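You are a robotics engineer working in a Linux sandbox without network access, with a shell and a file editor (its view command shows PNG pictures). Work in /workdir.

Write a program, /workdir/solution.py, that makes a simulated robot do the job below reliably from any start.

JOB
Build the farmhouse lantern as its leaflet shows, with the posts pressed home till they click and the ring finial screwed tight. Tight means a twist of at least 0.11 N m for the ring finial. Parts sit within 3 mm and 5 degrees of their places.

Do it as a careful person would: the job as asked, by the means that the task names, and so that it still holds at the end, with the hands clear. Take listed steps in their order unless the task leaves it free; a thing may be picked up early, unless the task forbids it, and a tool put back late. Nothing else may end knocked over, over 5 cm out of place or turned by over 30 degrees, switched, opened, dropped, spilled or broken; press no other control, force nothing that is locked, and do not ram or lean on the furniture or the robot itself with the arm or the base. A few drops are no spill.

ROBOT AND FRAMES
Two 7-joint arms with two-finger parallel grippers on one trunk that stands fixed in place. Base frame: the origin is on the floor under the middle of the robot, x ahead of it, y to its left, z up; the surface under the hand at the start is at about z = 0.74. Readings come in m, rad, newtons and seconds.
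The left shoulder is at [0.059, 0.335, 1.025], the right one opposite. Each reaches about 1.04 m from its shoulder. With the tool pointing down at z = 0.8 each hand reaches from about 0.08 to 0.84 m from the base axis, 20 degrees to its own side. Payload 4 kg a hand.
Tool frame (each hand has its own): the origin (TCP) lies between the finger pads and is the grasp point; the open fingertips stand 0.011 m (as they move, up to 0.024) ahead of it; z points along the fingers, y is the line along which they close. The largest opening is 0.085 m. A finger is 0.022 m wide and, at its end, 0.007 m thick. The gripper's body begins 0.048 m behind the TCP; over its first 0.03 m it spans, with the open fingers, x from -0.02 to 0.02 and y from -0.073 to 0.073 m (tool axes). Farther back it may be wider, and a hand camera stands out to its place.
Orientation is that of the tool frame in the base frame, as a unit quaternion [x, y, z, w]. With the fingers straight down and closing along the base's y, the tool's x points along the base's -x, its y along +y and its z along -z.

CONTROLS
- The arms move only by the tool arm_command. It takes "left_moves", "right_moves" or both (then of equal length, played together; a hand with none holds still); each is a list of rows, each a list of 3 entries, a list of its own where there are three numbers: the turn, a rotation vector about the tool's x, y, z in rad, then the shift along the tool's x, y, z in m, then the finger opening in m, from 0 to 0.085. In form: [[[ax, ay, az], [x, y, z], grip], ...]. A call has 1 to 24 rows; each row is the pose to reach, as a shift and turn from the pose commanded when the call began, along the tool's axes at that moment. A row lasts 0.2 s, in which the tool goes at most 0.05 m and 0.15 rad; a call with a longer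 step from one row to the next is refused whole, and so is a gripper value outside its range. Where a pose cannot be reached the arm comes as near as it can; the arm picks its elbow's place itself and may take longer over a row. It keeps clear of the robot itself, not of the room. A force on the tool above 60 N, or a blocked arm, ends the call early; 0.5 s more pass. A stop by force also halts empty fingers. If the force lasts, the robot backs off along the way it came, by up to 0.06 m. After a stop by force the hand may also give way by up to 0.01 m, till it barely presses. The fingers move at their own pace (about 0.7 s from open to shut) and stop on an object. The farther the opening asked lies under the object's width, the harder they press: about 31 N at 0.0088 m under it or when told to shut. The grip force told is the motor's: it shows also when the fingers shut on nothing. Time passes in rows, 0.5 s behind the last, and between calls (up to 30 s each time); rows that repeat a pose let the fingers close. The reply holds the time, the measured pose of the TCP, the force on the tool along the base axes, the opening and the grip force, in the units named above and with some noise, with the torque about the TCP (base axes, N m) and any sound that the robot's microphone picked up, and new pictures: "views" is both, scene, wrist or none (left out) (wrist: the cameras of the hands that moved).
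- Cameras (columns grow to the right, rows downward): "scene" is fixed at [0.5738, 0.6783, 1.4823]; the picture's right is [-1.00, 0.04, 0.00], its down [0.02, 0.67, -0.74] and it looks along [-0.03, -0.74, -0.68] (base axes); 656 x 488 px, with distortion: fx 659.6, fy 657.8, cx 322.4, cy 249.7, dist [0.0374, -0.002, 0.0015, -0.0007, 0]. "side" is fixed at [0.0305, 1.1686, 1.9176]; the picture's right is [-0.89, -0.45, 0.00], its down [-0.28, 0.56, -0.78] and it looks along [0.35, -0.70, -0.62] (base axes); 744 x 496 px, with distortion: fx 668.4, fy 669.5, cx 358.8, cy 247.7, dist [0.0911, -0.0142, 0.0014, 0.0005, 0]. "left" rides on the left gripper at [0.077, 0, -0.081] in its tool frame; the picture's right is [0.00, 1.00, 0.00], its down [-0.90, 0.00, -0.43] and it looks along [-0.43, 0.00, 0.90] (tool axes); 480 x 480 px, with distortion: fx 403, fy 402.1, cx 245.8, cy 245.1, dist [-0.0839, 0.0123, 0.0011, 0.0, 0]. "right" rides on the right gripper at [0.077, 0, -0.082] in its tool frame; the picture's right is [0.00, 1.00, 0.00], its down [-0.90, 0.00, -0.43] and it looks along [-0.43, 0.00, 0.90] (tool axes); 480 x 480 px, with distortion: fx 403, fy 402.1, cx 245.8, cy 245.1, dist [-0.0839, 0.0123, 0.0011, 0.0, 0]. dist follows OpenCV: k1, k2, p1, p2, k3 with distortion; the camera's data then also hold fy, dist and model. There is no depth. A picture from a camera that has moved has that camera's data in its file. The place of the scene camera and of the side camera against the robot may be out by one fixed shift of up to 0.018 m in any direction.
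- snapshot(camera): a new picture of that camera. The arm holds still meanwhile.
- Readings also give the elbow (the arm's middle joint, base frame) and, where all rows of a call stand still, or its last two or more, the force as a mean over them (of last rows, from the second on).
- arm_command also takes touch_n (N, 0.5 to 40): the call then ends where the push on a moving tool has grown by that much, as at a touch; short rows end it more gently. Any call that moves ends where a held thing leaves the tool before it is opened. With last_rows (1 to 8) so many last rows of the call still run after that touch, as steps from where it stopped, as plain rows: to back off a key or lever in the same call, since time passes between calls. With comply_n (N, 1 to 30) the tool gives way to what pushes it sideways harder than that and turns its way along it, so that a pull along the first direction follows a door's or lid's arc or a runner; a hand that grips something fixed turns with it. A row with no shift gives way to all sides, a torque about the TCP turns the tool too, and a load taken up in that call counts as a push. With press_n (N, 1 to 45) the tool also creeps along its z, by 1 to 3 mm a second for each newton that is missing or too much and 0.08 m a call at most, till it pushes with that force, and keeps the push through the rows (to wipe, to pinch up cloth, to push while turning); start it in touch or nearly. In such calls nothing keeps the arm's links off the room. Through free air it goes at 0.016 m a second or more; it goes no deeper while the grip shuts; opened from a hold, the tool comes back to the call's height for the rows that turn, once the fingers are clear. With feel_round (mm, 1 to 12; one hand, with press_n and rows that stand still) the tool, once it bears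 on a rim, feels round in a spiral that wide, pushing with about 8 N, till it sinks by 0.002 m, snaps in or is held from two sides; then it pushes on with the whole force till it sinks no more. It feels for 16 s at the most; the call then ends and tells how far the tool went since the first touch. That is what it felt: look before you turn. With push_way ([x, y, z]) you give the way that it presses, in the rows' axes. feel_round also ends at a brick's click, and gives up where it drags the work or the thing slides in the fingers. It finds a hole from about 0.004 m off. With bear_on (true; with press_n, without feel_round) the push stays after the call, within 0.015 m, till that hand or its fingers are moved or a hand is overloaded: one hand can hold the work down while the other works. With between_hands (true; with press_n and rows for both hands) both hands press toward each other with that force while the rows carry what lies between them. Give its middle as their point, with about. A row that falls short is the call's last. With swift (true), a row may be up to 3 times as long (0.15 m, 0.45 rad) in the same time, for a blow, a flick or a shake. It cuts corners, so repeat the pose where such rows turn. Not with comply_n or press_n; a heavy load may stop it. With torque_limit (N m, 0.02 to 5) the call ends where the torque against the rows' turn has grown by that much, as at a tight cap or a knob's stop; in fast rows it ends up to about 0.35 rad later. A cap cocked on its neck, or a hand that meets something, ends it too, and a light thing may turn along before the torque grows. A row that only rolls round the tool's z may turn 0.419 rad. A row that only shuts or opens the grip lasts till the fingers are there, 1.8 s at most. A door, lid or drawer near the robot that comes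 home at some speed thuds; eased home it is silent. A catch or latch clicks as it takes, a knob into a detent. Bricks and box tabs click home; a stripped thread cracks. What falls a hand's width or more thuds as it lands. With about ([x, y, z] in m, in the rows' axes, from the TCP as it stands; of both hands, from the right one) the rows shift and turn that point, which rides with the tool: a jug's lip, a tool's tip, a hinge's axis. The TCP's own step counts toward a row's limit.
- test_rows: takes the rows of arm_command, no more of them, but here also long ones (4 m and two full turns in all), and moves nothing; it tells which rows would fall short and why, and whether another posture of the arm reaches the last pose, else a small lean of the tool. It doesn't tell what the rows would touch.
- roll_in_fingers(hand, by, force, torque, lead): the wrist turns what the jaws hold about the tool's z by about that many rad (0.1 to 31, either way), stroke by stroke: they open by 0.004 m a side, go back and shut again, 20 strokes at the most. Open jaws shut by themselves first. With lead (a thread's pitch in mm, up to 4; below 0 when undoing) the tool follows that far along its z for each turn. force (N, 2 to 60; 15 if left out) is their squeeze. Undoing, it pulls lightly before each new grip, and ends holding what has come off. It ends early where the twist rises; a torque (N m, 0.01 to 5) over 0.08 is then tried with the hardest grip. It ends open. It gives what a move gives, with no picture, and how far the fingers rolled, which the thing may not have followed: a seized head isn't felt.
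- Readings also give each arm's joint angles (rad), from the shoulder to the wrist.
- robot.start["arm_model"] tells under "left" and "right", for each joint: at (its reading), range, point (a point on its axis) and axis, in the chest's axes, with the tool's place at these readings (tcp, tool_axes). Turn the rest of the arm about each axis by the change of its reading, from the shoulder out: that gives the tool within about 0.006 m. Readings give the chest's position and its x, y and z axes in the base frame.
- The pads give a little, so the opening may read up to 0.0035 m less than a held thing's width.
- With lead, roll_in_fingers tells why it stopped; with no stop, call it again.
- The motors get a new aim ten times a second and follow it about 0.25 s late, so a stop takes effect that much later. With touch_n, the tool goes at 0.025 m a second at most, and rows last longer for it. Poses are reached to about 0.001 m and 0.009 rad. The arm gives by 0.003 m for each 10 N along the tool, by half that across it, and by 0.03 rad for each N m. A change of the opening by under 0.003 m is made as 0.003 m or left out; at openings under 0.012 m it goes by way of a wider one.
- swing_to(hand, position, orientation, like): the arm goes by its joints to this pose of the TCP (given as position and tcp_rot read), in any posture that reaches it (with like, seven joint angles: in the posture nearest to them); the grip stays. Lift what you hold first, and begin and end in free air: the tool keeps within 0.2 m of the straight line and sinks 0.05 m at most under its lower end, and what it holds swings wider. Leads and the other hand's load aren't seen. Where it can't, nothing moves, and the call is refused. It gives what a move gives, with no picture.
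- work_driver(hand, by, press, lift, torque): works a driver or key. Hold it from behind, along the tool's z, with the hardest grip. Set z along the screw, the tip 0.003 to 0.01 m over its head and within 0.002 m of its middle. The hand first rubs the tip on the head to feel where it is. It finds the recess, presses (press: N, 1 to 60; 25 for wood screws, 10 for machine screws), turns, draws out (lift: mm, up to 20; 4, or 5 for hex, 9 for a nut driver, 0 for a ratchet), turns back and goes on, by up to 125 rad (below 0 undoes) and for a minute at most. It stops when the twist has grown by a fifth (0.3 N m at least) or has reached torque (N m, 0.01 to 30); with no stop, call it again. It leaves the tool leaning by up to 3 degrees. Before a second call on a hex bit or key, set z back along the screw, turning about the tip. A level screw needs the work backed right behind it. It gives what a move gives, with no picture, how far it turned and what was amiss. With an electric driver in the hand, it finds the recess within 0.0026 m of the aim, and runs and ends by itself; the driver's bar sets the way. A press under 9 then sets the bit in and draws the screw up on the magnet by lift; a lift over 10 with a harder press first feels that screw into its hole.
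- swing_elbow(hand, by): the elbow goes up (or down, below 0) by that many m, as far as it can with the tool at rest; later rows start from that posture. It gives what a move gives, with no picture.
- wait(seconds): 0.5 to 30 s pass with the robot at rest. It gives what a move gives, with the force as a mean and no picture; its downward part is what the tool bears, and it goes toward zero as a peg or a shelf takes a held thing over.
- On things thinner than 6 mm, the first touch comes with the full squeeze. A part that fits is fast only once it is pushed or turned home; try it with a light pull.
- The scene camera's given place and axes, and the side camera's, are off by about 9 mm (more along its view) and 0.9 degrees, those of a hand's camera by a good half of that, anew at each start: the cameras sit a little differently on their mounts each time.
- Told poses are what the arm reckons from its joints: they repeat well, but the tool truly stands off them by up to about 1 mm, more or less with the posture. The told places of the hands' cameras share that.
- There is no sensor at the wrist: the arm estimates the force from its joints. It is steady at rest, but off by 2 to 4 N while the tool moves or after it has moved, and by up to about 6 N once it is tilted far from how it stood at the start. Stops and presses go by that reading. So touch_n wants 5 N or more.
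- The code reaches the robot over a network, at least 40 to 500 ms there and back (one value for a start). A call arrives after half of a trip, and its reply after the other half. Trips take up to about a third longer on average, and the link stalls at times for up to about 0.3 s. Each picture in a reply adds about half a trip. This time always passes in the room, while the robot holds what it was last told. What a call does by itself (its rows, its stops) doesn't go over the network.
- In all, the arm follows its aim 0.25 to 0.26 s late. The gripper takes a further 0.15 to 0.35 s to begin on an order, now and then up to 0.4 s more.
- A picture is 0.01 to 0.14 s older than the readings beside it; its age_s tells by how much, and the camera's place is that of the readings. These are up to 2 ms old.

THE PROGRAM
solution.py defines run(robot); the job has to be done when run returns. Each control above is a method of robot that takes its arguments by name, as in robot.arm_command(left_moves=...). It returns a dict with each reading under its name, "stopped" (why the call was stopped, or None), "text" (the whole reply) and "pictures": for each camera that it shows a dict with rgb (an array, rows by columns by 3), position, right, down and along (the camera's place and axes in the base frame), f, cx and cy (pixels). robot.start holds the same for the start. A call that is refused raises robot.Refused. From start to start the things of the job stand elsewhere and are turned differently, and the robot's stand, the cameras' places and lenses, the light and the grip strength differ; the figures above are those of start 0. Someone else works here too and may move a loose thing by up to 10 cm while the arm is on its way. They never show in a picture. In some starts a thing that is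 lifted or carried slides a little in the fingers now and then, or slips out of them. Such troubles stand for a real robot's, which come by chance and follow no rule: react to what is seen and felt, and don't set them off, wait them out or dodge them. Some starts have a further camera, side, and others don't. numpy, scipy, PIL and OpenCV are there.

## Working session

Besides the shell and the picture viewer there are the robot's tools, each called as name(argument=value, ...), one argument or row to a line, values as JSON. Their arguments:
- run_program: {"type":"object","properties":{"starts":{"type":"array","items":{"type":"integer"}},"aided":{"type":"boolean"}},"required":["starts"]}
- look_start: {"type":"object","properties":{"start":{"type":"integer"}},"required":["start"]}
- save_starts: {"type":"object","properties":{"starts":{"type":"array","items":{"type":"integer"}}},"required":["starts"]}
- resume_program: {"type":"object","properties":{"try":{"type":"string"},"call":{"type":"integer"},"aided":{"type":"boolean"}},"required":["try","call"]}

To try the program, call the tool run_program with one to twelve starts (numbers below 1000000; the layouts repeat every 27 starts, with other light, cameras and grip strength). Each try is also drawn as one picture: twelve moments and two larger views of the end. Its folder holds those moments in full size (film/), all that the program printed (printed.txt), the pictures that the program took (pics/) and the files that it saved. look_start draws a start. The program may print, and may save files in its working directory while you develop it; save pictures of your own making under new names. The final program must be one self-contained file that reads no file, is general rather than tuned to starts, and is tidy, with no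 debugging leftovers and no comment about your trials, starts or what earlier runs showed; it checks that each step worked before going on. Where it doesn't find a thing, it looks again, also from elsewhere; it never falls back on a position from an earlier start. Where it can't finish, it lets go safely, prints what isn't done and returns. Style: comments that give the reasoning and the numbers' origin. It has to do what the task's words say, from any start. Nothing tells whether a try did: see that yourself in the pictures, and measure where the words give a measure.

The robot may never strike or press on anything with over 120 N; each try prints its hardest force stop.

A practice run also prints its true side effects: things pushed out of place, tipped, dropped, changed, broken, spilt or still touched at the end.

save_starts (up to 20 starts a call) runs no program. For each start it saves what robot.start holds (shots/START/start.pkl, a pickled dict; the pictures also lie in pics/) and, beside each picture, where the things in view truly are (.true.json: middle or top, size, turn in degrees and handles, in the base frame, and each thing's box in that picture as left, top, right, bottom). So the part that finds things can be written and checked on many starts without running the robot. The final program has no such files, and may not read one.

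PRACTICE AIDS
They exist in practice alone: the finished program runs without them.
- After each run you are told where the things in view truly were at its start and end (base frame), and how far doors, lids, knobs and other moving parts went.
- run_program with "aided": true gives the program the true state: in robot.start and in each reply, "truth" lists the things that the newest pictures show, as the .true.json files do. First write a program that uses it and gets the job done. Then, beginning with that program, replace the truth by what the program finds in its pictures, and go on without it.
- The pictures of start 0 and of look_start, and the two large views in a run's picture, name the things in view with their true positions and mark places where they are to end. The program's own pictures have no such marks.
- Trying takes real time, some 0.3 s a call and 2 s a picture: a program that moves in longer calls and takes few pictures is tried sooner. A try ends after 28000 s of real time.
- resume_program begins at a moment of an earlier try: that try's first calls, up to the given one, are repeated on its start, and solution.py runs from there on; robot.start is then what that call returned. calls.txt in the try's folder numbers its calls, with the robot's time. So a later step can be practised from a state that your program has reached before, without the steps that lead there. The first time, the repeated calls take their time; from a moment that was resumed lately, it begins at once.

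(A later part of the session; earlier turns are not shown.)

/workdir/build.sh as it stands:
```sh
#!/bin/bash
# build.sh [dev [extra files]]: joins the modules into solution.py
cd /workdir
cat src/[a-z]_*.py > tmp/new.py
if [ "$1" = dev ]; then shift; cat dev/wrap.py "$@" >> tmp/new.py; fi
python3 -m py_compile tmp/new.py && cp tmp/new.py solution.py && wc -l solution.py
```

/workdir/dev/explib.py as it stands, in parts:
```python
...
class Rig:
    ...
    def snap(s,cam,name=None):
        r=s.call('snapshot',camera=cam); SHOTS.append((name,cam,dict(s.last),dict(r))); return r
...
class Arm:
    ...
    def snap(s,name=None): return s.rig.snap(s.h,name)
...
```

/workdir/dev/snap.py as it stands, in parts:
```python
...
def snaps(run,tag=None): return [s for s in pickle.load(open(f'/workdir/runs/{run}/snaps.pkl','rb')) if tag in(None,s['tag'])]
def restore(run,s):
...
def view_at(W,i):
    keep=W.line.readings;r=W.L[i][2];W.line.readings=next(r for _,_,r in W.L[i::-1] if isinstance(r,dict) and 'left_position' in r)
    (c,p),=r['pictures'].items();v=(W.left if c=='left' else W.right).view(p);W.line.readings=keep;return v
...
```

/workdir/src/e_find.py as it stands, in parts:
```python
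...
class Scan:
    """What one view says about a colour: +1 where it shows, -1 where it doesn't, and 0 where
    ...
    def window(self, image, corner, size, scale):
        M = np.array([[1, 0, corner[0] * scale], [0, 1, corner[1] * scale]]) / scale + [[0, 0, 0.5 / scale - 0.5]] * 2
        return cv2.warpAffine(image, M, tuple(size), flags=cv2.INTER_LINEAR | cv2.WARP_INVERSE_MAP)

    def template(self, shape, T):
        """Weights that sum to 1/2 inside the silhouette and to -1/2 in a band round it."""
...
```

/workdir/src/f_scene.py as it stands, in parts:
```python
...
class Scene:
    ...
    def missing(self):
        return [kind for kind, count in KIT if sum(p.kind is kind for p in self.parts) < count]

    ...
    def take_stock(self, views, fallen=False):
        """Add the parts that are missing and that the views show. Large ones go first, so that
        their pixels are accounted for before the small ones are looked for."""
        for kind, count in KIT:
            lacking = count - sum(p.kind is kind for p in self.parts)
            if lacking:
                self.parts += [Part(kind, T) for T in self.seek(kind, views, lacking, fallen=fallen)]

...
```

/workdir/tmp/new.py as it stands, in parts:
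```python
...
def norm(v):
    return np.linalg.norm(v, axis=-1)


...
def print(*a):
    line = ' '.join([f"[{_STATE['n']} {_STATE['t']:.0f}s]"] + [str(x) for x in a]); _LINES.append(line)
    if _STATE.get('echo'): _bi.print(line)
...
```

```bash
cd /workdir; cat src/j_job.py
```

```text
# ------------------------------------------------------------------------------------------
# The leaflet's steps
# ------------------------------------------------------------------------------------------

class Unfinished(Exception):
    """A step has failed too often."""


class Builder(Worker):
    TRIES = 8

    def __init__(self, robot):
        super().__init__(robot)
        self.seat = None          # the seat that is being filled
        self.hand = self.right    # the hand that set the last part in

    # -- trying again --

    def persist(self, what, step, *arguments, tries=TRIES):
        """Do a step; after a mishap put things in order and try again."""
        for attempt in range(tries):
            try:
                if attempt:
                    self.recover(attempt)
                result = step(*arguments)
                print(f"done: {what}")
                return result
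            except Mishap as mishap:
                print(f"{what}: {mishap}")
        raise Unfinished(what)

    def check_hands(self):
        """A hand that carries nothing opens, lest it pull at what it was working on."""
        for hand in self.hands:
            if hand.load and hand.opening < hand.load.width - 4.5 * MM:
                self.strike(hand.load)
            if not hand.load:
                hand.grip(max(hand.order, 24 * MM))

    def recover(self, attempt):
        """Find out how things stand now."""
        scene = self.scene
        self.check_hands()
        if self.seat and attempt % 3 == 2:
            for part in scene.loose(self.seat.kind):
                self.strike(part)
        scene.wary = scene.base is None or bool(scene.missing())
        for hand in self.hands:
            self.get_clear(hand)
        if self.seat is None:
            return
        views = self.find_lantern()
        if self.seat.kind in scene.missing():
            part = Part(self.seat.kind, self.seat.T)
            scene.parts.append(part)
            if not self.gauge_free(part, self.seat, views, self.seat.goals):
                scene.parts.remove(part)
        self.search(scene.last_seen)
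        for hand in self.hands:
            if hand.load and attempt % 3 == 0:
                with suppress(NoWay):
                    self.move_aside(hand.load)

    def leave_off(self):
        """Put down what is held, and take both hands out of the way."""
        for hand in self.hands:
            try:
                self.check_hands()
                if hand.load:
                    self.move_aside(hand.load)
            except Mishap as mishap:
                print(f"putting down: {mishap}")
        for hand in self.hands:
            try:
                if hand.load:
                    hand.glide(raised(hand.T, -0.3), step=4 * MM, touch_n=TOUCH)
                    self.let_go(hand, hand.opening + 12 * MM)
                self.park(hand)
            except Mishap as mishap:
                print(f"parking: {mishap}")

    # -- parts that are set in --

    def candidates(self, seat):
        """The loose parts for a seat. One that lies on the base is in the way of the others."""
        parts = self.scene.loose(seat.kind)
        if not parts:
            raise Mishap(f"no {seat.kind.name} is to be seen")
        return [p for p in parts if np.abs(apply(inv(self.scene.base.T), p.middle)[:2]).max() < 68 * MM] or parts

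    def fetch(self, seat):
        """Get a part into a hand, in a grip in which it can be set in."""
        scene, kind = self.scene, seat.kind
        straight = kind.entry - kind.early + 3 * MM
        for _ in range(3):
            for hand in self.hands:
                plan = hand.load and hand.load.kind is kind and held_plan(scene, hand, seat.goals, straight)
                if plan:
                    return plan
                if hand.load:
                    self.move_aside(hand.load)
            parts = self.candidates(seat)
            plan = best_plan(scene, self.hands, parts, kind.grasps, seat.goals, straight)
            if plan:
                self.approach(plan)
                self.watch(plan, seat, [plan.take.back, plan.take.up, plan.leave.up, plan.leave.back])
                self.take(plan)
                return plan
            plans = kind is not FINIAL and handover_plans(scene, self.hands, parts[0], seat.goals[0], straight)
            if plans:
                self.hand_over(*plans, seat)
            else:
                self.move_aside(parts[0])
        raise Mishap(f"no hand can set the {kind.name} in")

    def bring(self, seat):
        """Fetch a part and set it into its seat, with the other hand looking on. If the part has
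        slid far in the fingers on the way, the hand needs another stance."""
        for _ in range(3):
            plan = self.fetch(seat)
            hand = self.hand = plan.hand
            self.travel(hand, plan.leave.up.tools[-1], plan.leave.up.joints)
            if plan.take is None or hand.other.is_parked:
                self.watch(plan, seat, [plan.leave.up, plan.leave.back])
            self.align(plan.part, seat)
            if np.less(apart(inv(plan.part.local), plan.grasp.T), (8 * MM, 7 * DEG)).all():
                break
        self.insert(plan.part, seat)
        return plan

    def install(self, seat):
        part = next((p for p in self.scene.loose(seat.kind) if seat.holds(p.T)), None)
        if part is None:
            plan = self.bring(seat)
            part = plan.part
            self.let_go(plan.hand, plan.leave.opening)
            if not self.gauge_free(part, seat, [plan.hand.look(), plan.hand.other.look()]):
                self.lose(part, f"the {part.kind.name} isn't at its seat")
            if not seat.holds(part.T):
                raise Mishap(f"the {part.kind.name} doesn't sit right")
        self.count_in(part, seat)
        return part

    def fit_part(self, what, kind, anchor, offset):
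        self.seat = Seat(kind, anchor, offset)
        return self.persist(what, self.install, self.seat)

    def centre_wreath(self, wreath):
        """The wreath lands anywhere in its play, which is as wide as the job allows. If it lies
        far to one side, push it in with the side of the shut fingers."""
        base = self.scene.base
        seat = Seat(WREATH, base, np.eye(4))
        for _ in range(3):
            off = (wreath.T - base.T)[:3, 3] * [1, 1, 0]
            if norm(off) < 1.4 * MM:
                return
            # The wreath's radius and half a finger's width, with the fingertips 3 mm over the base.
            there = base.T[:3, 3] + unit(off) * (45 + 11) * MM + (3 * MM + fingertip(0)) * Z
            away = unit(off) * (norm(off) + 4 * MM)
            turns = np.array([(side, skew) for side in (0, 180) for skew in (0, 10, -10)])
            tools = [tool_pose(there + away, heading(off) + (side + skew) * DEG, 0.0) for side, skew in turns]
            hand = self.reach_in(tools, np.abs(turns[:, 1]) / 10, 0.0, self.hand)
            start = hand.aim
            hand.glide(shift(-away) @ start, step=1 * MM, touch_n=TOUCH)
            hand.glide(start, step=4 * MM)
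            self.get_clear(hand)
            hand.grip(WIDE_OPEN)
            self.gauge_free(wreath, seat, [hand.look(), hand.other.look()])
            self.count_in(wreath, seat)

    def press_home(self, post, clicks):
        """A post slides in the fingers before its catch takes, so push on its top with the
        fingertips, astride the dowel. The hand leans a little, so that a known edge of the
        tips bears, and that edge goes over the post's axis; more lean makes the wrist give."""
        if self.line.clicks > clicks:
            return
        top, opening = apply(post.T, (POST_LENGTH + 4) * MM * Z), 12 * MM
        turns = np.array([(yaw, lean) for yaw in range(-90, 91, 15) for lean in (3, 6, 9, 12, 16)])
        tools = [tool_pose(top, yaw * DEG, lean * DEG) @ shift(9.5 * MM, 0, -fingertip(opening)) for yaw, lean in turns]
        hand = self.reach_in(tools, (turns[:, 1] / 6) ** 2, opening, self.hand)
        above = hand.aim
        touched = hand.glide(raised(above, -16 * MM), step=1 * MM, touch_n=TOUCH)
        for force in (26, 38):
            # The catch takes at about 16 N. The post has 2 mm to go; a hand that went further has slid off.
            if touched and self.line.clicks == clicks and hand.T[2, 3] > above[2, 3] - 9 * MM:
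                hand.press(force, rows=8)
        hand.glide(raised(hand.T, 45 * MM), step=10 * MM)
        if self.line.clicks == clicks:
            raise Mishap("the post doesn't click")

    # -- the finial --

    def clear_round_base(self):
        """Move what lies so near the base that no hand could get at it once the lantern is up."""
        scene = self.scene
        lantern = Body([Solid(box(68, 68, -24, POST_LENGTH + 20), box(25, 25, 200, 220))], scene.base.T)
        bodies = scene.obstacles(*scene.parts) + [lantern]
        for part in [p for p in scene.parts if p.kind in (ROOF, DISC, FINIAL)]:
            sites = (Site(hand, part.kind, part.kind.grasps, part.T, 20 * MM, bodies) for hand in self.hands)
            stances = (site.best(g) for site in sites for g in range(len(site.grasps)))
            if part.host or not any(stance and stance.cost < 6 for stance in stances):
                self.move_aside(part)

    def straddle(self, finial, seat):
        """Lower open fingers over the ring, with the other hand looking on from the side."""
        sites = [Site(hand, FINIAL, ASTRIDE, finial.T, 0.0, self.scene.obstacles(finial), cant=2) for hand in self.hands]
        plans = [Plan(site.hand, finial, grasp, site.best(g), site.best(g)) for site in sites for g, grasp in enumerate(ASTRIDE) if site.best(g)]
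        plan = min(plans, key=lambda plan: plan.take.cost, default=None)
        if plan is None:
            raise Mishap("no hand reaches the ring from above")
        self.approach(plan)
        self.watch(plan, seat, [plan.take.back])
        if plan.hand.glide(plan.take.back.tools[0], step=5 * MM, touch_n=TOUCH + 2):
            raise Mishap("the fingers met something on the way to the ring")
        return plan

    def regrip(self, hand, finial, seat):
        """Open, roll the wrist back by half a turn, look how the ring stands, and square up to it."""
        hand.grip(60 * MM)   # the ring is 43 mm across
        hand.note_aim(None)
        if hand.rolled > 25 * DEG:
            hand.roll(-np.pi, 20 * DEG)
        if not self.gauge_free(finial, seat, [hand.look(), hand.other.look()]) or not seat.holds(finial.T):
            self.lose(finial, "the finial doesn't stand on the stud")
        tool = min((seat.home(finial.T) @ grasp.T for grasp in ASTRIDE), key=lambda T: apart(T, hand.T)[1])
        hand.glide(hand.eased(tool, apply(finial.T, FINIAL.shape.middle), 8 * DEG), step=4 * MM, turn_step=0.14)

    STROKE_END = 100 * DEG   # of the wrist's roll, whose ends are at 175 degrees either way

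    def twist(self, hand, force, most, step):
        """Grip the ring, bear down and turn. True if the twist rose by 0.3 N m, or by 0.2 N m from
        one call to the next, since each call counts the rise anew."""
        hand.grip(0.0)
        if not 4 * MM < hand.opening < 10 * MM:
            raise Mishap("the fingers didn't shut on the ring")
        hand.press(force)
        end, slack, stopped = min(hand.rolled + most, self.STROKE_END), hand.reading("moment")[2], False
        while hand.rolled < end - 2 * DEG and not stopped:
            stopped = hand.roll(min(end - hand.rolled, 24 * step), step, press_n=force, torque_limit=0.3)
            stopped = stopped or abs(hand.reading("moment")[2] - slack) > 0.2
        hand.press(7)   # so that the fingers don't dive when they open
        return stopped

    def screw_on(self, seat):
        """Half a turn at a time. While the finial runs free, the fingers stay 12 mm apart and
        drive the ring like a fork, which puts no side load on the loose roof. The lantern would
        turn along at 0.2 N m, so for the last 1.6 mm the hand grips and bears down with 25 N,
        which holds it to about 0.7 N m. The torque reading wanders by 0.1 N m either way, so a
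        rise of 0.3 N m is well over the 0.11 N m asked for, and well under the 0.8 N m that the
        thread bears. Tight is two such stops in a row, with the foot down on the disc."""
        finial = (self.scene.fitted(FINIAL) or [self.install(seat)])[0]
        plan = self.straddle(finial, seat)
        hand, to_go, idle, stops = plan.hand, seat.LENGTH, 0.0, 0
        for _ in range(24):
            self.regrip(hand, finial, seat)
            seen, start = seat.to_go(finial.T), hand.rolled
            to_go = min(to_go, seen)
            started = to_go < seat.LENGTH - 0.8 * MM
            if stops >= 2 and seen < 1.2 * MM:
                self.get_clear(hand)
                return
            if stops == 4:
                break
            if idle > 4 * np.pi and not started:
                # It only stands on the stud's tip, so it can be lifted off and set on anew.
                self.close_on(plan, lambda: None)
                break
            if started and to_go > 1.6 * MM:
                hand.grip(12 * MM)
                hand.roll(self.STROKE_END - start, 12 * DEG)
                start += 13 * DEG   # the ring's play in the fork
            else:
                stopped = self.twist(hand, 25 if started else 7, *((30 * DEG, 2 * DEG) if stops else (2 * np.pi, 5 * DEG)))
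                stops = stops + 1 if stopped and started else 0
            turned = max(hand.rolled - start, 0.0)
            sunk = seat.LEAD * turned / (2 * np.pi)
            finial.local = finial.local @ upright(-sunk * Z, -turned)
            to_go, idle = (to_go - sunk, 0.0) if started else (to_go, idle + turned)
        raise Mishap("the finial isn't tight")

    def build(self):
        self.persist("finding the parts", self.survey)
        base = self.scene.base
        holder = self.fit_part("candle holder", HOLDER, base, shift(-12 * MM * Z))
        wreath = self.fit_part("wreath", WREATH, holder, shift(12 * MM * Z))
        self.persist("centring the wreath", self.centre_wreath, wreath)
        self.fit_part("candle", CANDLE, holder, shift(4 * MM * Z))
        with suppress(Unfinished):
            self.persist("making room round the base", self.clear_round_base, tries=3)
        # Far ones first, so that no hand has to reach over what stands already.
        for number, (x, y) in enumerate(CORNERS, 1):
            clicks = self.line.clicks
            post = self.fit_part(f"post {number}", POST, base, shift(x * MM, y * MM, 0))
            self.persist(f"pressing post {number} home", self.press_home, post, clicks)
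        for number, side in enumerate((0, -90, 90, 180), 1):
            self.fit_part(f"panel {number}", PANEL, base, turn(side * DEG * Z) @ shift(PITCH * MM * X))
        frame = self.fit_part("top frame", FRAME, base, shift(POST_LENGTH * MM * Z))
        roof = self.fit_part("roof", ROOF, frame, shift(4 * MM * Z))
        self.fit_part("disc", DISC, roof, shift(CHIMNEY_TOP * MM * Z))
        self.seat = Thread(FINIAL, roof, shift(((CHIMNEY_TOP + 10) * MM + Thread.LENGTH) * Z))
        self.persist("ring finial", self.screw_on, self.seat)


def run(robot):
    builder = Builder(robot)
    try:
        builder.build()
        print("The lantern is built.")
    except Unfinished as step:
        print(f"Not done: {step}, and the steps after it.")
    builder.leave_off()
```

```bash
cd /workdir; cat src/i_work.py
```

```text
# ------------------------------------------------------------------------------------------
# Getting about, looking round, taking and leaving parts
# ------------------------------------------------------------------------------------------

TOUCH = 6   # N; the force estimate wanders by up to 4 N in a move


class Worker:
    """Both hands and what they know of the table."""

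    def __init__(self, robot):
        self.line = Robot(robot)
        self.hands = self.left, self.right = self.line.hands
        self.scene = Scene(table_height=0.74)
        self.first_views = [hand.view(hand.lens) for hand in self.hands]

    # -- moving --

    def space(self, hand, others=None, opening=None):
        """The room of a hand. others stands for the other arm, if that is not to be taken as it is."""
        load = hand.load and Body(hand.load.kind.shape.solids, hand.load.local)
        bodies = self.scene.obstacles(hand.load) + (hand.other.bodies(20 * MM) if others is None else others)
        return Space(hand, Room(bodies), hand.opening if opening is None else opening, load)

    def get_clear(self, hand):
        """Draw a hand out of a tight place: straight up with a load, else as best it goes."""
        space = self.space(hand, hand.other.bodies())
        if space.gap(hand.T, hand.joints) > CLEAR - 5 * MM:
            return
        back = -hand.T[:3, 2]
        pivot = apply(hand.load.T, hand.load.kind.feet.mean(0)) if hand.load else None
        ways = [space.way_out(hand.T, hand.joints, direction, pivot, worst=-np.inf)
                for direction in ([Z] if hand.load else [back, Z, unit(back + Z)])]
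        way = max(filter(None, ways), key=lambda way: way.gap, default=None)
        hand.play(way.tools[1:] if way else [raised(hand.T, k * 10 * MM) for k in range(1, 9)])

    def travel(self, hand, tool, joints, make_room=True):
        """Bring a hand to a pose in the clear, parking the other one if that is in the way."""
        for attempt in range(4):
            self.get_clear(hand)
            route = self.space(hand).route(hand.joints, joints)
            if make_room and (route is None or attempt == 2):
                self.park(hand.other)
                route = self.space(hand).route(hand.joints, joints)
            if route is None:
                break
            if len(route) == 1 and np.abs(joints - hand.joints).max() < 0.25:
                hand.glide(tool)
            else:
                all(hand.swing_to(T, via) for T, via in zip([*hand.forward(route)[1][:-1], tool], route))
            if np.less(apart(hand.T, tool), (8 * MM, 3 * DEG)).all():
                return
        raise NoWay(f"the {hand.name} hand has no clear way")

    def park(self, hand):
        if not hand.is_parked:
            self.travel(hand, hand.forward(hand.parked)[1][0], hand.parked, make_room=False)

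    def reach_in(self, tools, costs, opening, favourite):
        """Lower the empty fingers of the hand that can do it best to one of these poses. Returns that hand."""
        choices = [(cost + (hand is not favourite), tool, joints, hand) for hand in self.hands
                   for cost, tool, joints in self.reachable(hand, tools, costs)]
        for _, tool, joints, hand in sorted(choices, key=lambda choice: choice[0]):
            way = self.space(hand, [], opening).way_out(tool, joints, Z, worst=0.5 * MM)
            if way:
                self.get_clear(hand)
                hand.grip(opening)
                if self.space(hand, opening=opening).way_out(tool, joints, Z, worst=way.gap - 0.1 * MM) is None:
                    self.park(hand.other)
                self.travel(hand, way.tools[-1], way.joints)
                if hand.glide(tool, step=4 * MM, touch_n=TOUCH):
                    raise Mishap("the fingers met something on their way down")
                return hand
        raise Mishap("no hand reaches there")

    @staticmethod
    def reachable(hand, tools, costs):
        """Those of the poses that a hand reaches, with their joint angles and whole cost, cheapest first."""
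        joints, strains = hand.postures(np.array(tools)[:, None])
        costs = strains + costs + 0.15 * np.abs(joints[:, 0] - hand.joints).max(1)
        return [(costs[k], tools[k], joints[k, 0]) for k in np.argsort(costs) if np.isfinite(costs[k])]

    # -- looking round --

    def see(self, target, distance=0.45, yaw=0, lean=25, hand=None):
        """A view of a point from about this side, by default with the free hand on its side; [] if there is none."""
        hand = hand or (self.left if target[1] > self.scene.board[1, 3] + 0.05 else self.right)
        hand = hand.other if hand.load else hand
        changes = np.array([(d, y, n) for d in (0, 1, 2) for y in (-2, -1, 0, 1, 2) for n in (-1, 0, 1, 2)])
        tools = [hand.aimed(target, distance + 0.05 * d, (yaw + 20 * y) * DEG, (lean + 10 * n) * DEG) for d, y, n in changes]
        space = self.space(hand, others=[], opening=WIDE_OPEN)
        clear = (choice for choice in self.reachable(hand, tools, (changes ** 2).sum(1)) if space.gap(*choice[1:]) >= CLEAR)
        for _, tool, joints in islice(clear, 0, 12, 4):
            if self.post(hand, tool, joints):
                return [hand.look()]
        return []

    def post(self, hand, tool, joints, make_room=True):
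        """Bring a free hand to a place from which it is to look. False if it can't get there."""
        self.get_clear(hand)
        hand.grip(WIDE_OPEN)
        try:
            self.travel(hand, tool, joints, make_room)
        except NoWay:
            return False
        return True

    def sweeps(self, near=None):
        """Views of the table, a few at a time, each lot from other sides than the last. The cameras
        take in 0.5 m from a height of 0.45 m."""
        if near is not None:
            yield self.see(np.array([*near[:2], self.scene.board[2, 3]]), 0.4)
        for x, yaw, lean in ((0, 0, 25), (-0.12, 40, 35), (0.08, -40, 45)):
            yield sum((self.see(apply(self.scene.board, (x, y, 0)), 0.45, yaw, lean) for y in (-0.32, -0.05, 0.25)), [])

    def survey(self):
        """Find the base, calibrate the cameras on it, and find the other parts."""
        scene = self.scene
        views = list(self.first_views)
        scene.parts, scene.base = [], None
        for wide in self.sweeps():
            if found := scene.seek(BASE, wide):
                break
        else:
            raise Mishap("the base is not to be seen")
        scene.base = Part(BASE, found[0])
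        scene.parts.append(scene.base)
        for hand in self.hands[::-1]:
            for yaw, lean in ((-70, 55), (20, 10)):
                views += self.see(scene.base.T[:3, 3], 0.33, hand.side * yaw, lean, hand)
        if scene.calibrate(wide + views) < 0.5:
            raise Mishap("the views of the base disagree")
        scene.find_board(wide + views)
        scene.take_stock(wide)
        self.search()
        scene.stands = [Body(STANDS[p.kind], p.T) for p in scene.loose() if p.kind in STANDS and tilt_of(p.T) < 5 * DEG]

    def search(self, near=None):
        """Look for the missing parts, from more and more sides. Meanwhile the hands keep high."""
        scene, views, sweeps = self.scene, [], self.sweeps(near)
        while scene.missing() and (lot := next(sweeps, None)) is not None:
            views += lot
            for part in scene.loose():
                if any(scene.gone(part, view) for view in lot):
                    scene.parts.remove(part)
            scene.take_stock(views, fallen=True)
        scene.wary = False

    def find_lantern(self):
        """Look at the lantern from two sides and follow it, if it has been moved. Returns the views."""
        scene = self.scene
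        target = scene.base.T[:3, 3] + 0.05 * Z
        views = self.see(target, 0.4, -50, 50) + self.see(target, 0.4, 50, 50)
        if not (scene.follow_lantern(views) or scene.follow_lantern(views + self.see(target, 0.55, 0, 15))):
            raise Mishap("the lantern is not to be seen")
        return views

    def strike(self, part):
        """Strike a part from the scene, to be looked for again."""
        self.scene.last_seen = part.middle
        self.scene.parts.remove(part)
        if part.host in self.hands:
            part.host.load = None

    def lose(self, part, why):
        """Give up a try at a part. Unless it is held, where it lies is now in doubt."""
        if part.host not in self.hands:
            self.strike(part)
        raise Mishap(why)

    def check_on(self, part, view):
        """Bring a loose part's pose up to date, and make sure that the others in view lie as they did."""
        scene = self.scene
        T, edges = scene.refine(part.kind, part.T, [view], [part], spread=2.5 * MM)
        if edges < 0.55 and verdict(scene.scans([view], part.kind, part), part.kind.shape, T)[0] < 0.4:
            self.lose(part, f"the {part.kind.name} is no longer where it was")
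        part.local = T
        for other in scene.loose():
            if other is not part and scene.gone(other, view):
                self.lose(other, f"the {other.kind.name} is no longer where it was")

    # -- taking --

    def approach(self, plan):
        self.get_clear(plan.hand)
        plan.hand.grip(plan.take.opening)
        self.travel(plan.hand, plan.take.back.tools[-1], plan.take.back.joints, make_room=plan.part.host not in self.hands)

    def close_on(self, plan, look):
        """Close in on a part and shut the fingers, looking again on the way, since someone may move it."""
        hand, part, grasp = plan.hand, plan.part, plan.grasp

        def square():
            return part.kind.nearest(part.T, plan.take.T) @ grasp.T

        for back in (42 * MM, 0, 0):
            look()
            tool = hand.eased(backed(square(), back), part.T[:3, 3], part.kind.cant)
            if apart(hand.T, tool)[0] > 1 * MM and hand.glide(tool, step=5 * MM, touch_n=TOUCH + 2):
                # Round a flat part the fingertips come within 1 mm of the board, and may touch it.
                if apart(hand.T, square())[0] < 2.5 * MM:
                    break
                self.lose(part, f"the fingers met something on the way to the {part.kind.name}")
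        hand.grip(0.0)
        if not grasp.width - 3.5 * MM < hand.opening < grasp.width + 3 * MM:
            hand.grip(plan.take.opening)
            self.lose(part, f"the fingers didn't shut on the {part.kind.name}")
        # The pads have centred and squared the part; along them it stays where it was.
        off = to_six(inv(hand.T) @ square())
        part.host, part.local, part.width = hand, from_six(off * [0, 1, 0, 1, 0, 1]) @ inv(grasp.T), hand.opening
        hand.load = part

    def take(self, plan):
        self.close_on(plan, lambda: self.check_on(plan.part, plan.hand.look()))
        self.get_clear(plan.hand)

    def hand_over(self, first, second, seat):
        """Lift a part with one hand and pass it to the other."""
        giver, part = first.hand, first.part

        def look():
            part.local = self.gauge_held(part, seat, [giver.look(), giver.other.look()]).grip

        self.approach(first)
        self.take(first)
        self.park(second.hand)
        self.travel(giver, first.leave.up.tools[-1], first.leave.up.joints)
        self.approach(second)
        self.close_on(second, look)
        giver.load = None
        giver.grip(first.leave.opening)
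        giver.glide(backed(giver.T, 70 * MM), step=8 * MM)
        self.park(giver)

    def aside_plan(self, part):
        """A plan to put a part on a bare spot of the board, upright if a hand can manage that."""
        scene, kind = self.scene, part.kind
        for side in sorted((-0.22, 0.0, 0.22), key=lambda side: abs(side - part.T[1, 3] + scene.board[1, 3])):
            spots = [spot for view in self.see(apply(scene.board, (-0.03, side, 0))) for spot in scene.bare_spots(view)]
            for poses in kind.on_board:
                goals = [scene.resting(kind, shift(spot) @ T @ shift(-kind.shape.middle)) for spot in spots for T in poses]
                plan = held_plan(scene, part.host, goals, 10 * MM) if part.host else best_plan(scene, self.hands, [part], kind.lifts, goals, 10 * MM)
                if plan:
                    return plan
        raise NoWay(f"the {kind.name} can't be put on a bare spot")

    def move_aside(self, part):
        """Put a part, held or not, on a bare spot of the board."""
        plan = self.aside_plan(part)
        hand = plan.hand
        if not part.host:
            self.approach(plan)
            self.take(plan)
        self.travel(hand, plan.leave.up.tools[-1], plan.leave.up.joints)
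        down = plan.leave.T @ inv(part.local)
        if not hand.glide(raised(down, 4 * MM), step=2.5 * MM, touch_n=TOUCH):
            hand.glide(raised(down, -2 * MM), step=1 * MM, touch_n=TOUCH)
        self.let_go(hand, plan.leave.opening)
        part.local = plan.leave.T
        self.check_on(part, hand.look())

    # -- setting in --

    def viewpoint(self, plan, seat, ways):
        """Where the free hand sees best how the part meets its seat, out of the way of these moves."""
        hand, observer, kind = plan.hand, plan.hand.other, seat.kind
        passing = [body for way in ways for T in way.tools[::6] + way.tools[-1:]
                   for body in hand.limbs(way.joints, T, plan.leave.opening, 20 * MM)]
        passing += [Body(kind.shape.solids, T @ inv(plan.grasp.T)) for T in plan.leave.up.tools[::5]]
        passing += [Body(ROLLING_HAND, plan.leave.up.tools[0], 20 * MM)] * (plan.part.host is self.scene.base)
        space = self.space(observer, passing, WIDE_OPEN)
        over = raised(plan.leave.T, kind.entry - kind.early + 3 * MM)
        target, held = apply(over, kind.feet.mean(0)), over @ plan.grasp.T
        screens = hand.limbs(plan.leave.up.joints, held, plan.grasp.width)
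        own = View(hand.lens, [held, hand.mount], [Body(finger_solids(int(plan.grasp.width / MM)), held)])
        gauge = Gauge(self.scene, seat, plan.part, (held, inv(plan.grasp.T)))
        tools = [observer.aimed(target, distance, yaw * DEG, lean * DEG)
                 for distance in (0.2, 0.27, 0.35) for yaw in range(-120, 121, 20) for lean in (55, 75, 95)]
        best, least = None, np.inf
        for cost, tool, joints in self.reachable(observer, [observer.T] + tools, np.r_[-0.5, np.zeros(len(tools))]):
            if cost < min(least - 2, 6) and space.gap(tool, joints) >= CLEAR:
                side = View(observer.lens, [tool, observer.mount], screens + [Body(finger_solids(85), tool)])
                cost += gauge.doubt([own, side]) / (0.03 * MM)
                if cost < least:
                    best, least = (tool, joints), cost
        return best

    def watch(self, plan, seat, ways):
        """Post the free hand beside the seat, or park it if it can't stand anywhere there."""
        observer = plan.hand.other
        for _ in range(3):
            viewpoint = self.viewpoint(plan, seat, ways)
            if viewpoint and (apart(viewpoint[0], observer.T)[0] < 2 * MM or self.post(observer, *viewpoint, make_room=False)):
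                return
            if viewpoint:
                observer.refused.append(viewpoint[1])
        self.park(observer)

    def gauge_held(self, part, seat, views):
        """Measure how a held part sits in the fingers. True fits agree by 0.55 to 1, false ones by less."""
        def gauge(grip, reach):
            return Gauge(self.scene, seat, part, (views[0].chain[0], grip)).measure(views, reach)

        best = gauge(part.local, 7)
        if best.agreement < 0.9:
            slid = max((gauge(grip, 4) for grip in slid_grips(views, part, part.local, 5)), key=lambda gauge: gauge.agreement)
            if slid.agreement > best.agreement + 0.05:
                best = gauge(slid.grip, 3)
        if best.agreement < 0.35:
            raise Mishap(f"the {part.kind.name} isn't in the fingers as it was")
        return best

    def align(self, part, seat):
        """Measure a held part against its seat."""
        views, before = [part.host.look(), part.host.other.look()], self.scene.base.T
        gauge = self.gauge_held(part, seat, views)
        if gauge.lantern < 0.75 and self.scene.follow_lantern(views):
            gauge = self.gauge_held(part, seat, views)
        if gauge.lantern < 0.55 or apart(before, self.scene.base.T)[0] > 15 * MM:
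            raise Mishap("the lantern is no longer where it was")
        gauge.adopt()

    def holding(self, part, seat, height):
        """The tool pose that holds a part so high over its seat."""
        goal = raised(seat.home(part.T), height)
        return part.host.eased(goal @ inv(part.local), apply(goal, part.kind.feet.mean(0)), 20 * DEG)

    def height(self, part, seat):
        return seat.error(part.T)[2, 3]

    def lower(self, part, seat, start, end, step, aside=(0, 0, 0)):
        """Move a held part down along its seat's axis. True if it touched something."""
        heights = np.linspace(start, end, max(int(abs(start - end) / step + 0.9), 1) + 1)[1:]
        return part.host.play([shift(aside) @ self.holding(part, seat, h) for h in heights], touch_n=TOUCH)

    def seated(self, part, seat):
        """Whether a held part is nearer to its seat than to the rim. After a touch the hand gives way by up to 2 mm."""
        kind = part.kind
        return self.height(part, seat) < kind.early + min(0.55 * (kind.entry - kind.early), 4.2 * MM)

    def sink(self, part, seat, aside):
        """Lower a part from just over the rim till it touches: slowly past the rim and onto the seat."""
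        kind = part.kind
        stops = np.minimum.accumulate([kind.entry + 2 * MM, kind.entry - 3 * MM, 3 * MM, -4 * MM])
        stops = np.maximum(stops, kind.early) if kind.early else stops
        for start, end, step in zip(stops, stops[1:], (1 * MM, 5 * MM, 1 * MM)):
            if start > end and self.lower(part, seat, start, end, step, aside * (start > kind.entry)):
                return

    def insert(self, part, seat):
        """Each entry meets the rim with its own chance error, so a second one from a hair to the
        side mostly goes in where the first didn't. A touch that comes too early may also be the
        seat, met by a part that has slid in the fingers, so measure before lifting it again."""
        hand, over, clicks = part.host, part.kind.entry + 4 * MM, self.line.clicks
        hand.glide(self.holding(part, seat, self.height(part, seat)), step=5 * MM)
        stops = np.linspace(self.height(part, seat), over, 4)
        any(self.lower(part, seat, start, end, 5 * MM) for start, end in zip(stops, stops[1:]))
        for attempt in range(8):
            self.align(part, seat)
            if not (self.seated(part, seat) or self.line.clicks > clicks):
                if self.height(part, seat) < over - 3 * MM:
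                    self.lower(part, seat, self.height(part, seat), over, 5 * MM)
                aside = 0.15 * MM * attempt * level(2.4 * attempt)
                hand.glide(shift(aside) @ self.holding(part, seat, over - 2 * MM), step=2 * MM)
                self.sink(part, seat, aside)
            if self.seated(part, seat) or self.line.clicks > clicks:
                return
        if not seat.holds(part.T):
            raise Mishap(f"the {part.kind.name} doesn't go in")

    def let_go(self, hand, opening):
        """Open, and draw back along the fingers."""
        hand.load.pass_to(None)
        hand.load = None
        hand.grip(opening)
        self.get_clear(hand)

    def gauge_free(self, part, seat, views, guesses=None):
        """Measure a part that stands at or near its seat. False if it isn't there."""
        def measure():
            gauges = (Gauge(self.scene, seat, part, near=T).measure(views, 6) for T in guesses or [part.T])
            return max(gauges, key=lambda gauge: gauge.agreement)

        gauge = measure()
        if gauge.lantern < 0.75 and self.scene.follow_lantern(views):
            gauge = measure()
        if gauge.agreement > 0.4:
            gauge.adopt()
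        return gauge.agreement > 0.4

    def count_in(self, part, seat):
        """From now on a part that sits right goes with the base."""
        error = seat.error(part.T)
        offset = np.clip(error[:3, 3], -part.kind.play, part.kind.play) * [1, 1, 0]
        part.local = inv(self.scene.base.T) @ seat.home(part.T) @ upright(offset, yaw_of(error))
        part.host, part.anchor = self.scene.base, seat.anchor
```

```bash
cd /workdir; grep -n -A12 "def verdict" old/src_021/e_find.py | head -40; for r in 109 116 120 124 133; do echo == $r; grep -n "stock\|missing\|done: finding" runs/021_start$r/log.txt | head -5; done
```

```text
78:    def verdict(self, shape, T):
79-        """How well the silhouette fits (1 at best), and the share of it that could be seen."""
80-        made = self.template(shape, T)
81-        if made is None:
82-            return 0.0, 0.0
83-        weights, *frame = made
84-        return float((weights * self.window(self.signs, *frame)).sum()), float((np.abs(weights) * self.window(self.known, *frame)).sum())
85-
86-    def slide(self, shape, T, reach):
87-        """The best score within reach of a pose, sliding on the level, and the pose that has it."""
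88-        made = self.template(shape, T)
89-        if made is None:
90-            return 0.0, T
--
109:def verdict(scans, shape, T):
110-    """The silhouette's fit over several views. What is less than 0.8 in sight loses in proportion."""
111-    scores, shares = np.array([scan.verdict(shape, T) for scan in scans]).T
112-    return float(scores @ shares / max(shares @ shares, 0.8 * shares.max(), 1e-6)), float(shares.max())
== 109
13:[26 93s] done: finding the parts
== 116
13:[26 100s] done: finding the parts
== 120
13:[23 101s] done: finding the parts
== 124
14:[26 97s] done: finding the parts
== 133
14:[23 104s] done: finding the parts
```

```bash
cd /workdir; cat > dev/s5.py <<'E'
exec(open('/workdir/dev/snap.py').read())
# the survey on logged pictures
def oldv(self, shape, T):
    made = self.template(shape, T)
    if made is None: return 0.0, 0.0
    weights, *frame = made
    return float((weights * self.window(self.signs, *frame)).sum()), float((np.abs(weights) * self.window(self.known, *frame)).sum())
if sys.argv[1]=='old': Scan.verdict=oldv
for run in sys.argv[2:]:
    s=snaps(run)[0];W=restore(run,s);sc=W.scene;n=len(sc.parts);old=list(sc.parts);sc.parts=[sc.base]
    idx=[i for i in range(1,s['n']) if W.L[i][0]=='snapshot'];t=time.time()
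    print(run,idx,s['n'],s['tag'])
    sc.take_stock([view_at(W,i) for i in idx[:3]]);first=[k.name for k in sc.missing()]
    if first and idx[7:]: sc.take_stock([view_at(W,i) for i in idx[7:10]],fallen=True)
    d=[min(norm(p.middle-o.middle) for o in old if o.kind is p.kind)*1000 for p in sc.parts]
    print(run,first,[k.name for k in sc.missing()],'worst',round(max(d),1),round(time.time()-t),flush=True)
E
export OMP_NUM_THREADS=1; R="021_start109 021_start120 021_start124 021_start133"; (python3 dev/s5.py old $R > tmp/o1.txt 2>&1 &) ; python3 dev/s5.py new $R > tmp/o2.txt 2>&1; sleep 3; cat tmp/o1.txt; echo; cat tmp/o2.txt; head -16 runs/021_start120/log.txt | cut -c1-200
```

```text
021_start109 [2, 4, 6, 9, 12, 15, 19, 21, 24] 26 fetch
021_start109 ['candle'] [] worst 0.4 18
021_start120 [2, 4, 6, 8, 10, 12, 16, 18, 21] 23 fetch
021_start120 ['panel'] ['panel'] worst 0.0 18
021_start124 [2, 4, 6, 9, 12, 15, 19, 21, 24] 26 fetch
021_start124 ['candle', 'post'] ['post'] worst 0.2 19
021_start133 [2, 4, 6, 8, 11, 13, 16, 18, 21] 23 fetch
021_start133 ['panel', 'post'] ['panel', 'post'] worst 0.0 21

021_start109 [2, 4, 6, 9, 12, 15, 19, 21, 24] 26 fetch
021_start109 ['candle'] [] worst 0.4 18
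021_start120 [2, 4, 6, 8, 10, 12, 16, 18, 21] 23 fetch
021_start120 ['panel'] ['panel'] worst 0.0 18
021_start124 [2, 4, 6, 9, 12, 15, 19, 21, 24] 26 fetch
021_start124 ['candle', 'post'] ['post'] worst 0.2 19
021_start133 [2, 4, 6, 8, 11, 13, 16, 18, 21] 23 fetch
021_start133 ['panel', 'post'] ['panel', 'post'] worst 0.0 21
[6 20s]      seek base 1 5.0s vs truth [ 0.4  0.1 -9.7] tilt 0.7/0
[16 65s]      calibrate 1.00 vs truth [-0.3  0.7 -0. ] tilt 0.0/0 yaw -0.01
[16 65s]      seek top frame 1 2.6s vs truth [-0.   0.8 -0.4] tilt 10.9/11
[16 65s]      seek roof 1 2.3s vs truth [-0.3  0.8  0.4] tilt 0.0/0
[16 65s]      seek wreath 1 0.4s vs truth [-0.   1.1 -0.1] tilt 0.0/0
[16 65s]      seek candle 1 1.5s vs truth [ 0.1  0.8 -0.7] tilt 0.1/0
[16 65s]      seek panel 3 5.7s vs truth [-0.1  1.   0.4] tilt 0.2/0; vs truth [ 0.1  0.6 -0.1] tilt 0.2/0; vs truth [-0.   0.7  0.1] tilt 0.1/0
[16 65s]      seek post 4 5.0s vs truth [-0.5 -0.  -1. ] tilt 0.1/0; vs truth [-0.2 -0.1 -1.1] tilt 0.0/0; vs truth [-0.1  0.3 -1.4] tilt 0.2/0; vs truth [ 3.2 -1.4 -1.5] tilt 0.1/0
[16 65s]      seek candle holder 1 0.9s vs truth [-1.4  1.1  0.7] tilt 17.3/21
[16 65s]      seek disc 1 1.4s vs truth [-0.4  0.9 -0.3] tilt 0.0/0
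[16 65s]      seek ring finial 1 2.3s vs truth [ 0.7  0.8 -0.2] tilt 98.8/99
[23 101s]      seek panel 1 1.4s vs truth [-0.8  0.8  0.3] tilt 0.1/0
[23 101s] done: finding the parts
[26 111s]      approach left take lean 17 cam -74 at [ 0.5  -0.08  0.79] | leave lean 0 cam -30 at [ 0.66 -0.01  0.8 ]
[26 111s]      viewpoint right lean 75 cam 80 at [ 0.63 -0.21  0.9 ] 0.1s
[29 120s]      refine candle holder edges 0.85 colour [0.69 1.  ] moved [ 0.32 -3.25  1.25  1.66 -0.29 -1.03] vs truth [-0.2  0.7 -0.1] tilt 20.5/21
```

```bash
cd /workdir; ./build.sh dev; cat dev/wrap.py; cat dev/lg
```

```text
2651 solution.py


# ---- development wrapper: records replies, logs inner results ----
import pickle as _pk, time as _tm, traceback as _tb, builtins as _bi
np.set_printoptions(precision=2, suppress=True, linewidth=200)
_LOG = []; _STATE = {'t': 0, 'n': 0, 'truth': {}, 'pic': 0}
def _six(T): s = to_six(T); return np.r_[s[:3] / DEG, s[3:] / MM]
_LINES = []
def print(*a):
    line = ' '.join([f"[{_STATE['n']} {_STATE['t']:.0f}s]"] + [str(x) for x in a]); _LINES.append(line)
    if _STATE.get('echo'): _bi.print(line)
_TRUE = {'base':'lantern base','candle holder':'candle holder','wreath':'boxwood candle ring','candle':'pillar candle','post':'corner post','panel':'cross panel','top frame':'top frame','roof':'lantern roof','disc':'roof disc','ring finial':'ring finial'}
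def _vs(kind, T):
    L = _STATE['truth'].get(_TRUE[kind.name])
    if not L: return ''
    c = apply(T, kind.shape.middle); t = min(L, key=lambda t: norm(np.array(t['centre']) - c))
    return f"vs truth {np.round((c - t['centre']) * 1000, 1)} tilt {tilt_of(T) / DEG:.1f}/{t['tilt']}"
class _Rec:
    def __init__(s, robot):
        s._r = robot; s.start = robot.start; s.Refused = robot.Refused; s._keep('start', {}, robot.start)
    def _keep(s, name, kw, r):
        _STATE['t'] = r.get('t', _STATE['t'])
        if 'truth' in r:
            t = r['truth']; t = t['things'] if isinstance(t, dict) else t; seen = {}
            for k in t: seen.setdefault(k['name'], []).append(k)
            _STATE['truth'] = seen
        c = dict(r)
        c['pictures'] = {n: {**p, 'rgb': None} for n, p in (r.get('pictures') or {}).items()}
        _LOG.append((name, kw, c))
    def __getattr__(s, name):
        def f(**kw):
            _STATE['n'] += 1
            try: r = getattr(s._r, name)(**kw)
            except s.Refused as e:
                _LOG.append((name, kw, str(e))); raise
            s._keep(name, kw, r)
            odd = [l for l in r['text'].split('\n') if l.startswith('heard') or 'reach' in l]
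            if r.get('stopped') or odd:
                h = kw.get('hand') or ('left' if 'left_moves' in kw else 'right')
                print('    ', name, h, (r.get('stopped') or '')[:50], odd or '', 'F', r.get(h + '_force'))
            return r
        return f
def _after(cls, name, say):
    old = getattr(cls, name)
    def new(self, *a, **k):
        t = _tm.process_time(); r = old(self, *a, **k); m = say(self, r, _tm.process_time() - t, *a, **k)
        if m: print('    ', name, m)
        return r
    setattr(cls, name, new)
def _desc(T): return f"lean {angle_between(T[:3,2],-Z)/DEG:.0f} cam {heading(T[:3,0])/DEG:.0f} at {T[:3,3]}"
_after(Scene, 'calibrate', lambda s, r, t, v: f"{r:.2f} {_vs(BASE, s.base.T)} yaw {yaw_of(s.base.T)/DEG:.2f}")
_after(Scene, 'seek', lambda s, r, t, kind, *a, **k: f"{kind.name} {len(r)} {t:.1f}s " + '; '.join(_vs(kind, T) for T in r))
_after(Scene, 'refine', lambda s, r, t, kind, T, v, but=(), spread=None: spread and f"{kind.name} edges {r[1]:.2f} colour {np.round(verdict(s.scans(v, kind, *but), kind.shape, r[0]), 2)} moved {_six(inv(T) @ r[0])} {_vs(kind, r[0])}")
_after(Worker, 'gauge_held', lambda s, r, t, p, *a: f"{p.kind.name} agree {r.agreement:.2f} lantern {r.lantern:.2f} slid {_six(r.grip @ inv(p.local))} base {_six(inv(s.scene.base.T) @ r.base.T)[2:]} {t:.1f}s")
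_after(Gauge, 'measure', lambda s, r, t, v, re: _STATE.update(last=f"agree {s.agreement:.2f} lantern {s.lantern:.2f} base {_six(inv(s.scene.base.T) @ s.base.T)[2:]}"))
def _feet(p, seat):
    G = seat.home(p.T); d = (apply(p.T, p.kind.feet) - apply(G, p.kind.feet)) * 1000
    return f"feet {d[np.argmax(norm(d[:, :2]))]} turn {rotvec(inv(G) @ p.T) / DEG}"
_after(Worker, 'align', lambda s, r, t, p, seat, **k: _feet(p, seat) + ' ' + _vs(p.kind, p.T))
_after(Worker, 'sink', lambda s, r, t, p, seat, a: _feet(p, seat))
_after(Worker, 'viewpoint', lambda s, r, t, plan, *a: f"{plan.hand.other.name} {_desc(r[0]) if r else None} {t:.1f}s")
_after(Worker, 'approach', lambda s, r, t, plan: f"{plan.hand.name} take {_desc(plan.take.back.tools[0])} | leave {_desc(plan.leave.T @ plan.grasp.T)}")
_after(Worker, 'take', lambda s, r, t, plan: f"width {plan.part.width * 1000:.1f} in hand {_six(plan.part.local @ plan.grasp.T)}")
_after(Hand, 'swing_to', lambda s, r, t, T, q: (not r or np.abs(s.joints - q).max() > 0.25 or apart(s.T, T)[0] > 0.003) and f"{s.name} {r} posture off {s.joints - q} pose {_six(inv(T) @ s.T)}")
_after(Worker, 'gauge_free', lambda s, r, t, p, seat, *v: f"{p.kind.name} {r} {_STATE['last']} error {_six(seat.error(p.T))} " + (f"to go {seat.to_go(p.T) * 1000:.2f} yaw {yaw_of(p.T) / DEG:.0f} " if p.kind is FINIAL else '') + _vs(p.kind, p.T))
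_after(Worker, 'reach_in', lambda s, r, t, *a: f"{r.name} {_desc(r.T)}")
_after(Worker, 'move_aside', lambda s, r, t, p: f"{p.kind.name} to {p.T[:3, 3]} {_vs(p.kind, p.T)}")
_after(Scene, 'follow_lantern', lambda s, r, t, v: f"{r} {_vs(BASE, s.base.T)} {t:.1f}s")
_after(Hand, 'roll', lambda s, r, t, a, step, **k: f"{a / DEG:.0f} {k or ''} -> {r} at {s.rolled / DEG:.0f} z {s.T[2, 3] * 1000:.1f} F {s.reading('force')} M {s.reading('moment')} open {s.opening * 1000:.1f}")
_after(Hand, 'press', lambda s, r, t, f, **k: f"{f} at {s.T[:3, 3] * 1000} F {s.reading('force')} M {s.reading('moment')}")
_SNAPS = []
def _snap(W, tag, part=None, seat=None, **more):
    sc = W.scene; P = sc.parts
    def ix(p): return P.index(p) if p in P else None
    seat = seat or getattr(W, 'seat', None)
    _SNAPS.append(dict(tag=tag, n=_STATE['n'], board=sc.board.copy(), wary=sc.wary, base=ix(sc.base), part=ix(part), more=more,
        parts=[(p.kind.name, p.host and (p.host.name if p.host in W.hands else 'base'), p.local.copy(), p.width) for p in P],
        stands=[(next(k.name for k, v in STANDS.items() if v is b.solids), b.T) for b in sc.stands],
        seat=seat and (seat.kind.name, ix(seat.anchor), seat.offset), mounts=[h.mount.copy() for h in W.hands], orders=[h.order for h in W.hands]))
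def _before(cls, name, do):
    old = getattr(cls, name)
    def new(self, *a, **k):
        do(self, *a, **k); return old(self, *a, **k)
    setattr(cls, name, new)
_before(Worker, 'gauge_held', lambda W, p, seat, *a, **k: _snap(W, 'held', p, seat))
_before(Worker, 'gauge_free', lambda W, p, seat, v, *a, **k: _snap(W, 'free', p, seat))
_before(Worker, 'check_on', lambda W, p, v: _snap(W, 'check', p))
_before(Worker, 'find_lantern', lambda W: _snap(W, 'lantern'))
_before(Worker, 'move_aside', lambda W, p, *a, **k: _snap(W, 'aside', p))
_before(Builder, 'fetch', lambda W, seat: _snap(W, 'fetch', None, seat))
_before(Builder, 'recover', lambda W, a: _snap(W, 'recover'))
_run = run
def run(robot):
    try: _run(_Rec(robot))
    except Exception: _LINES.append(_tb.format_exc()); _bi.print(_tb.format_exc()[-200:])
    finally:
        if not _STATE.get('offline'):
            _pk.dump(_LOG, open('log.pkl', 'wb')); _pk.dump(_SNAPS, open('snaps.pkl', 'wb')); open('log.txt', 'w').write('\n'.join(_LINES) + '\n')
            _bi.print('mishaps', sum('     ' not in l and 'done:' not in l for l in _LINES), '|', _LINES[-1][:100])
#!/bin/bash
awk -F'[][ ]' -v a=$2 -v b=$3 '$2>=a && $2<=b' /workdir/runs/$1/log.txt | sed 's/     //;s/: the force on the too* *//' | cut -c1-${4:-175}
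```

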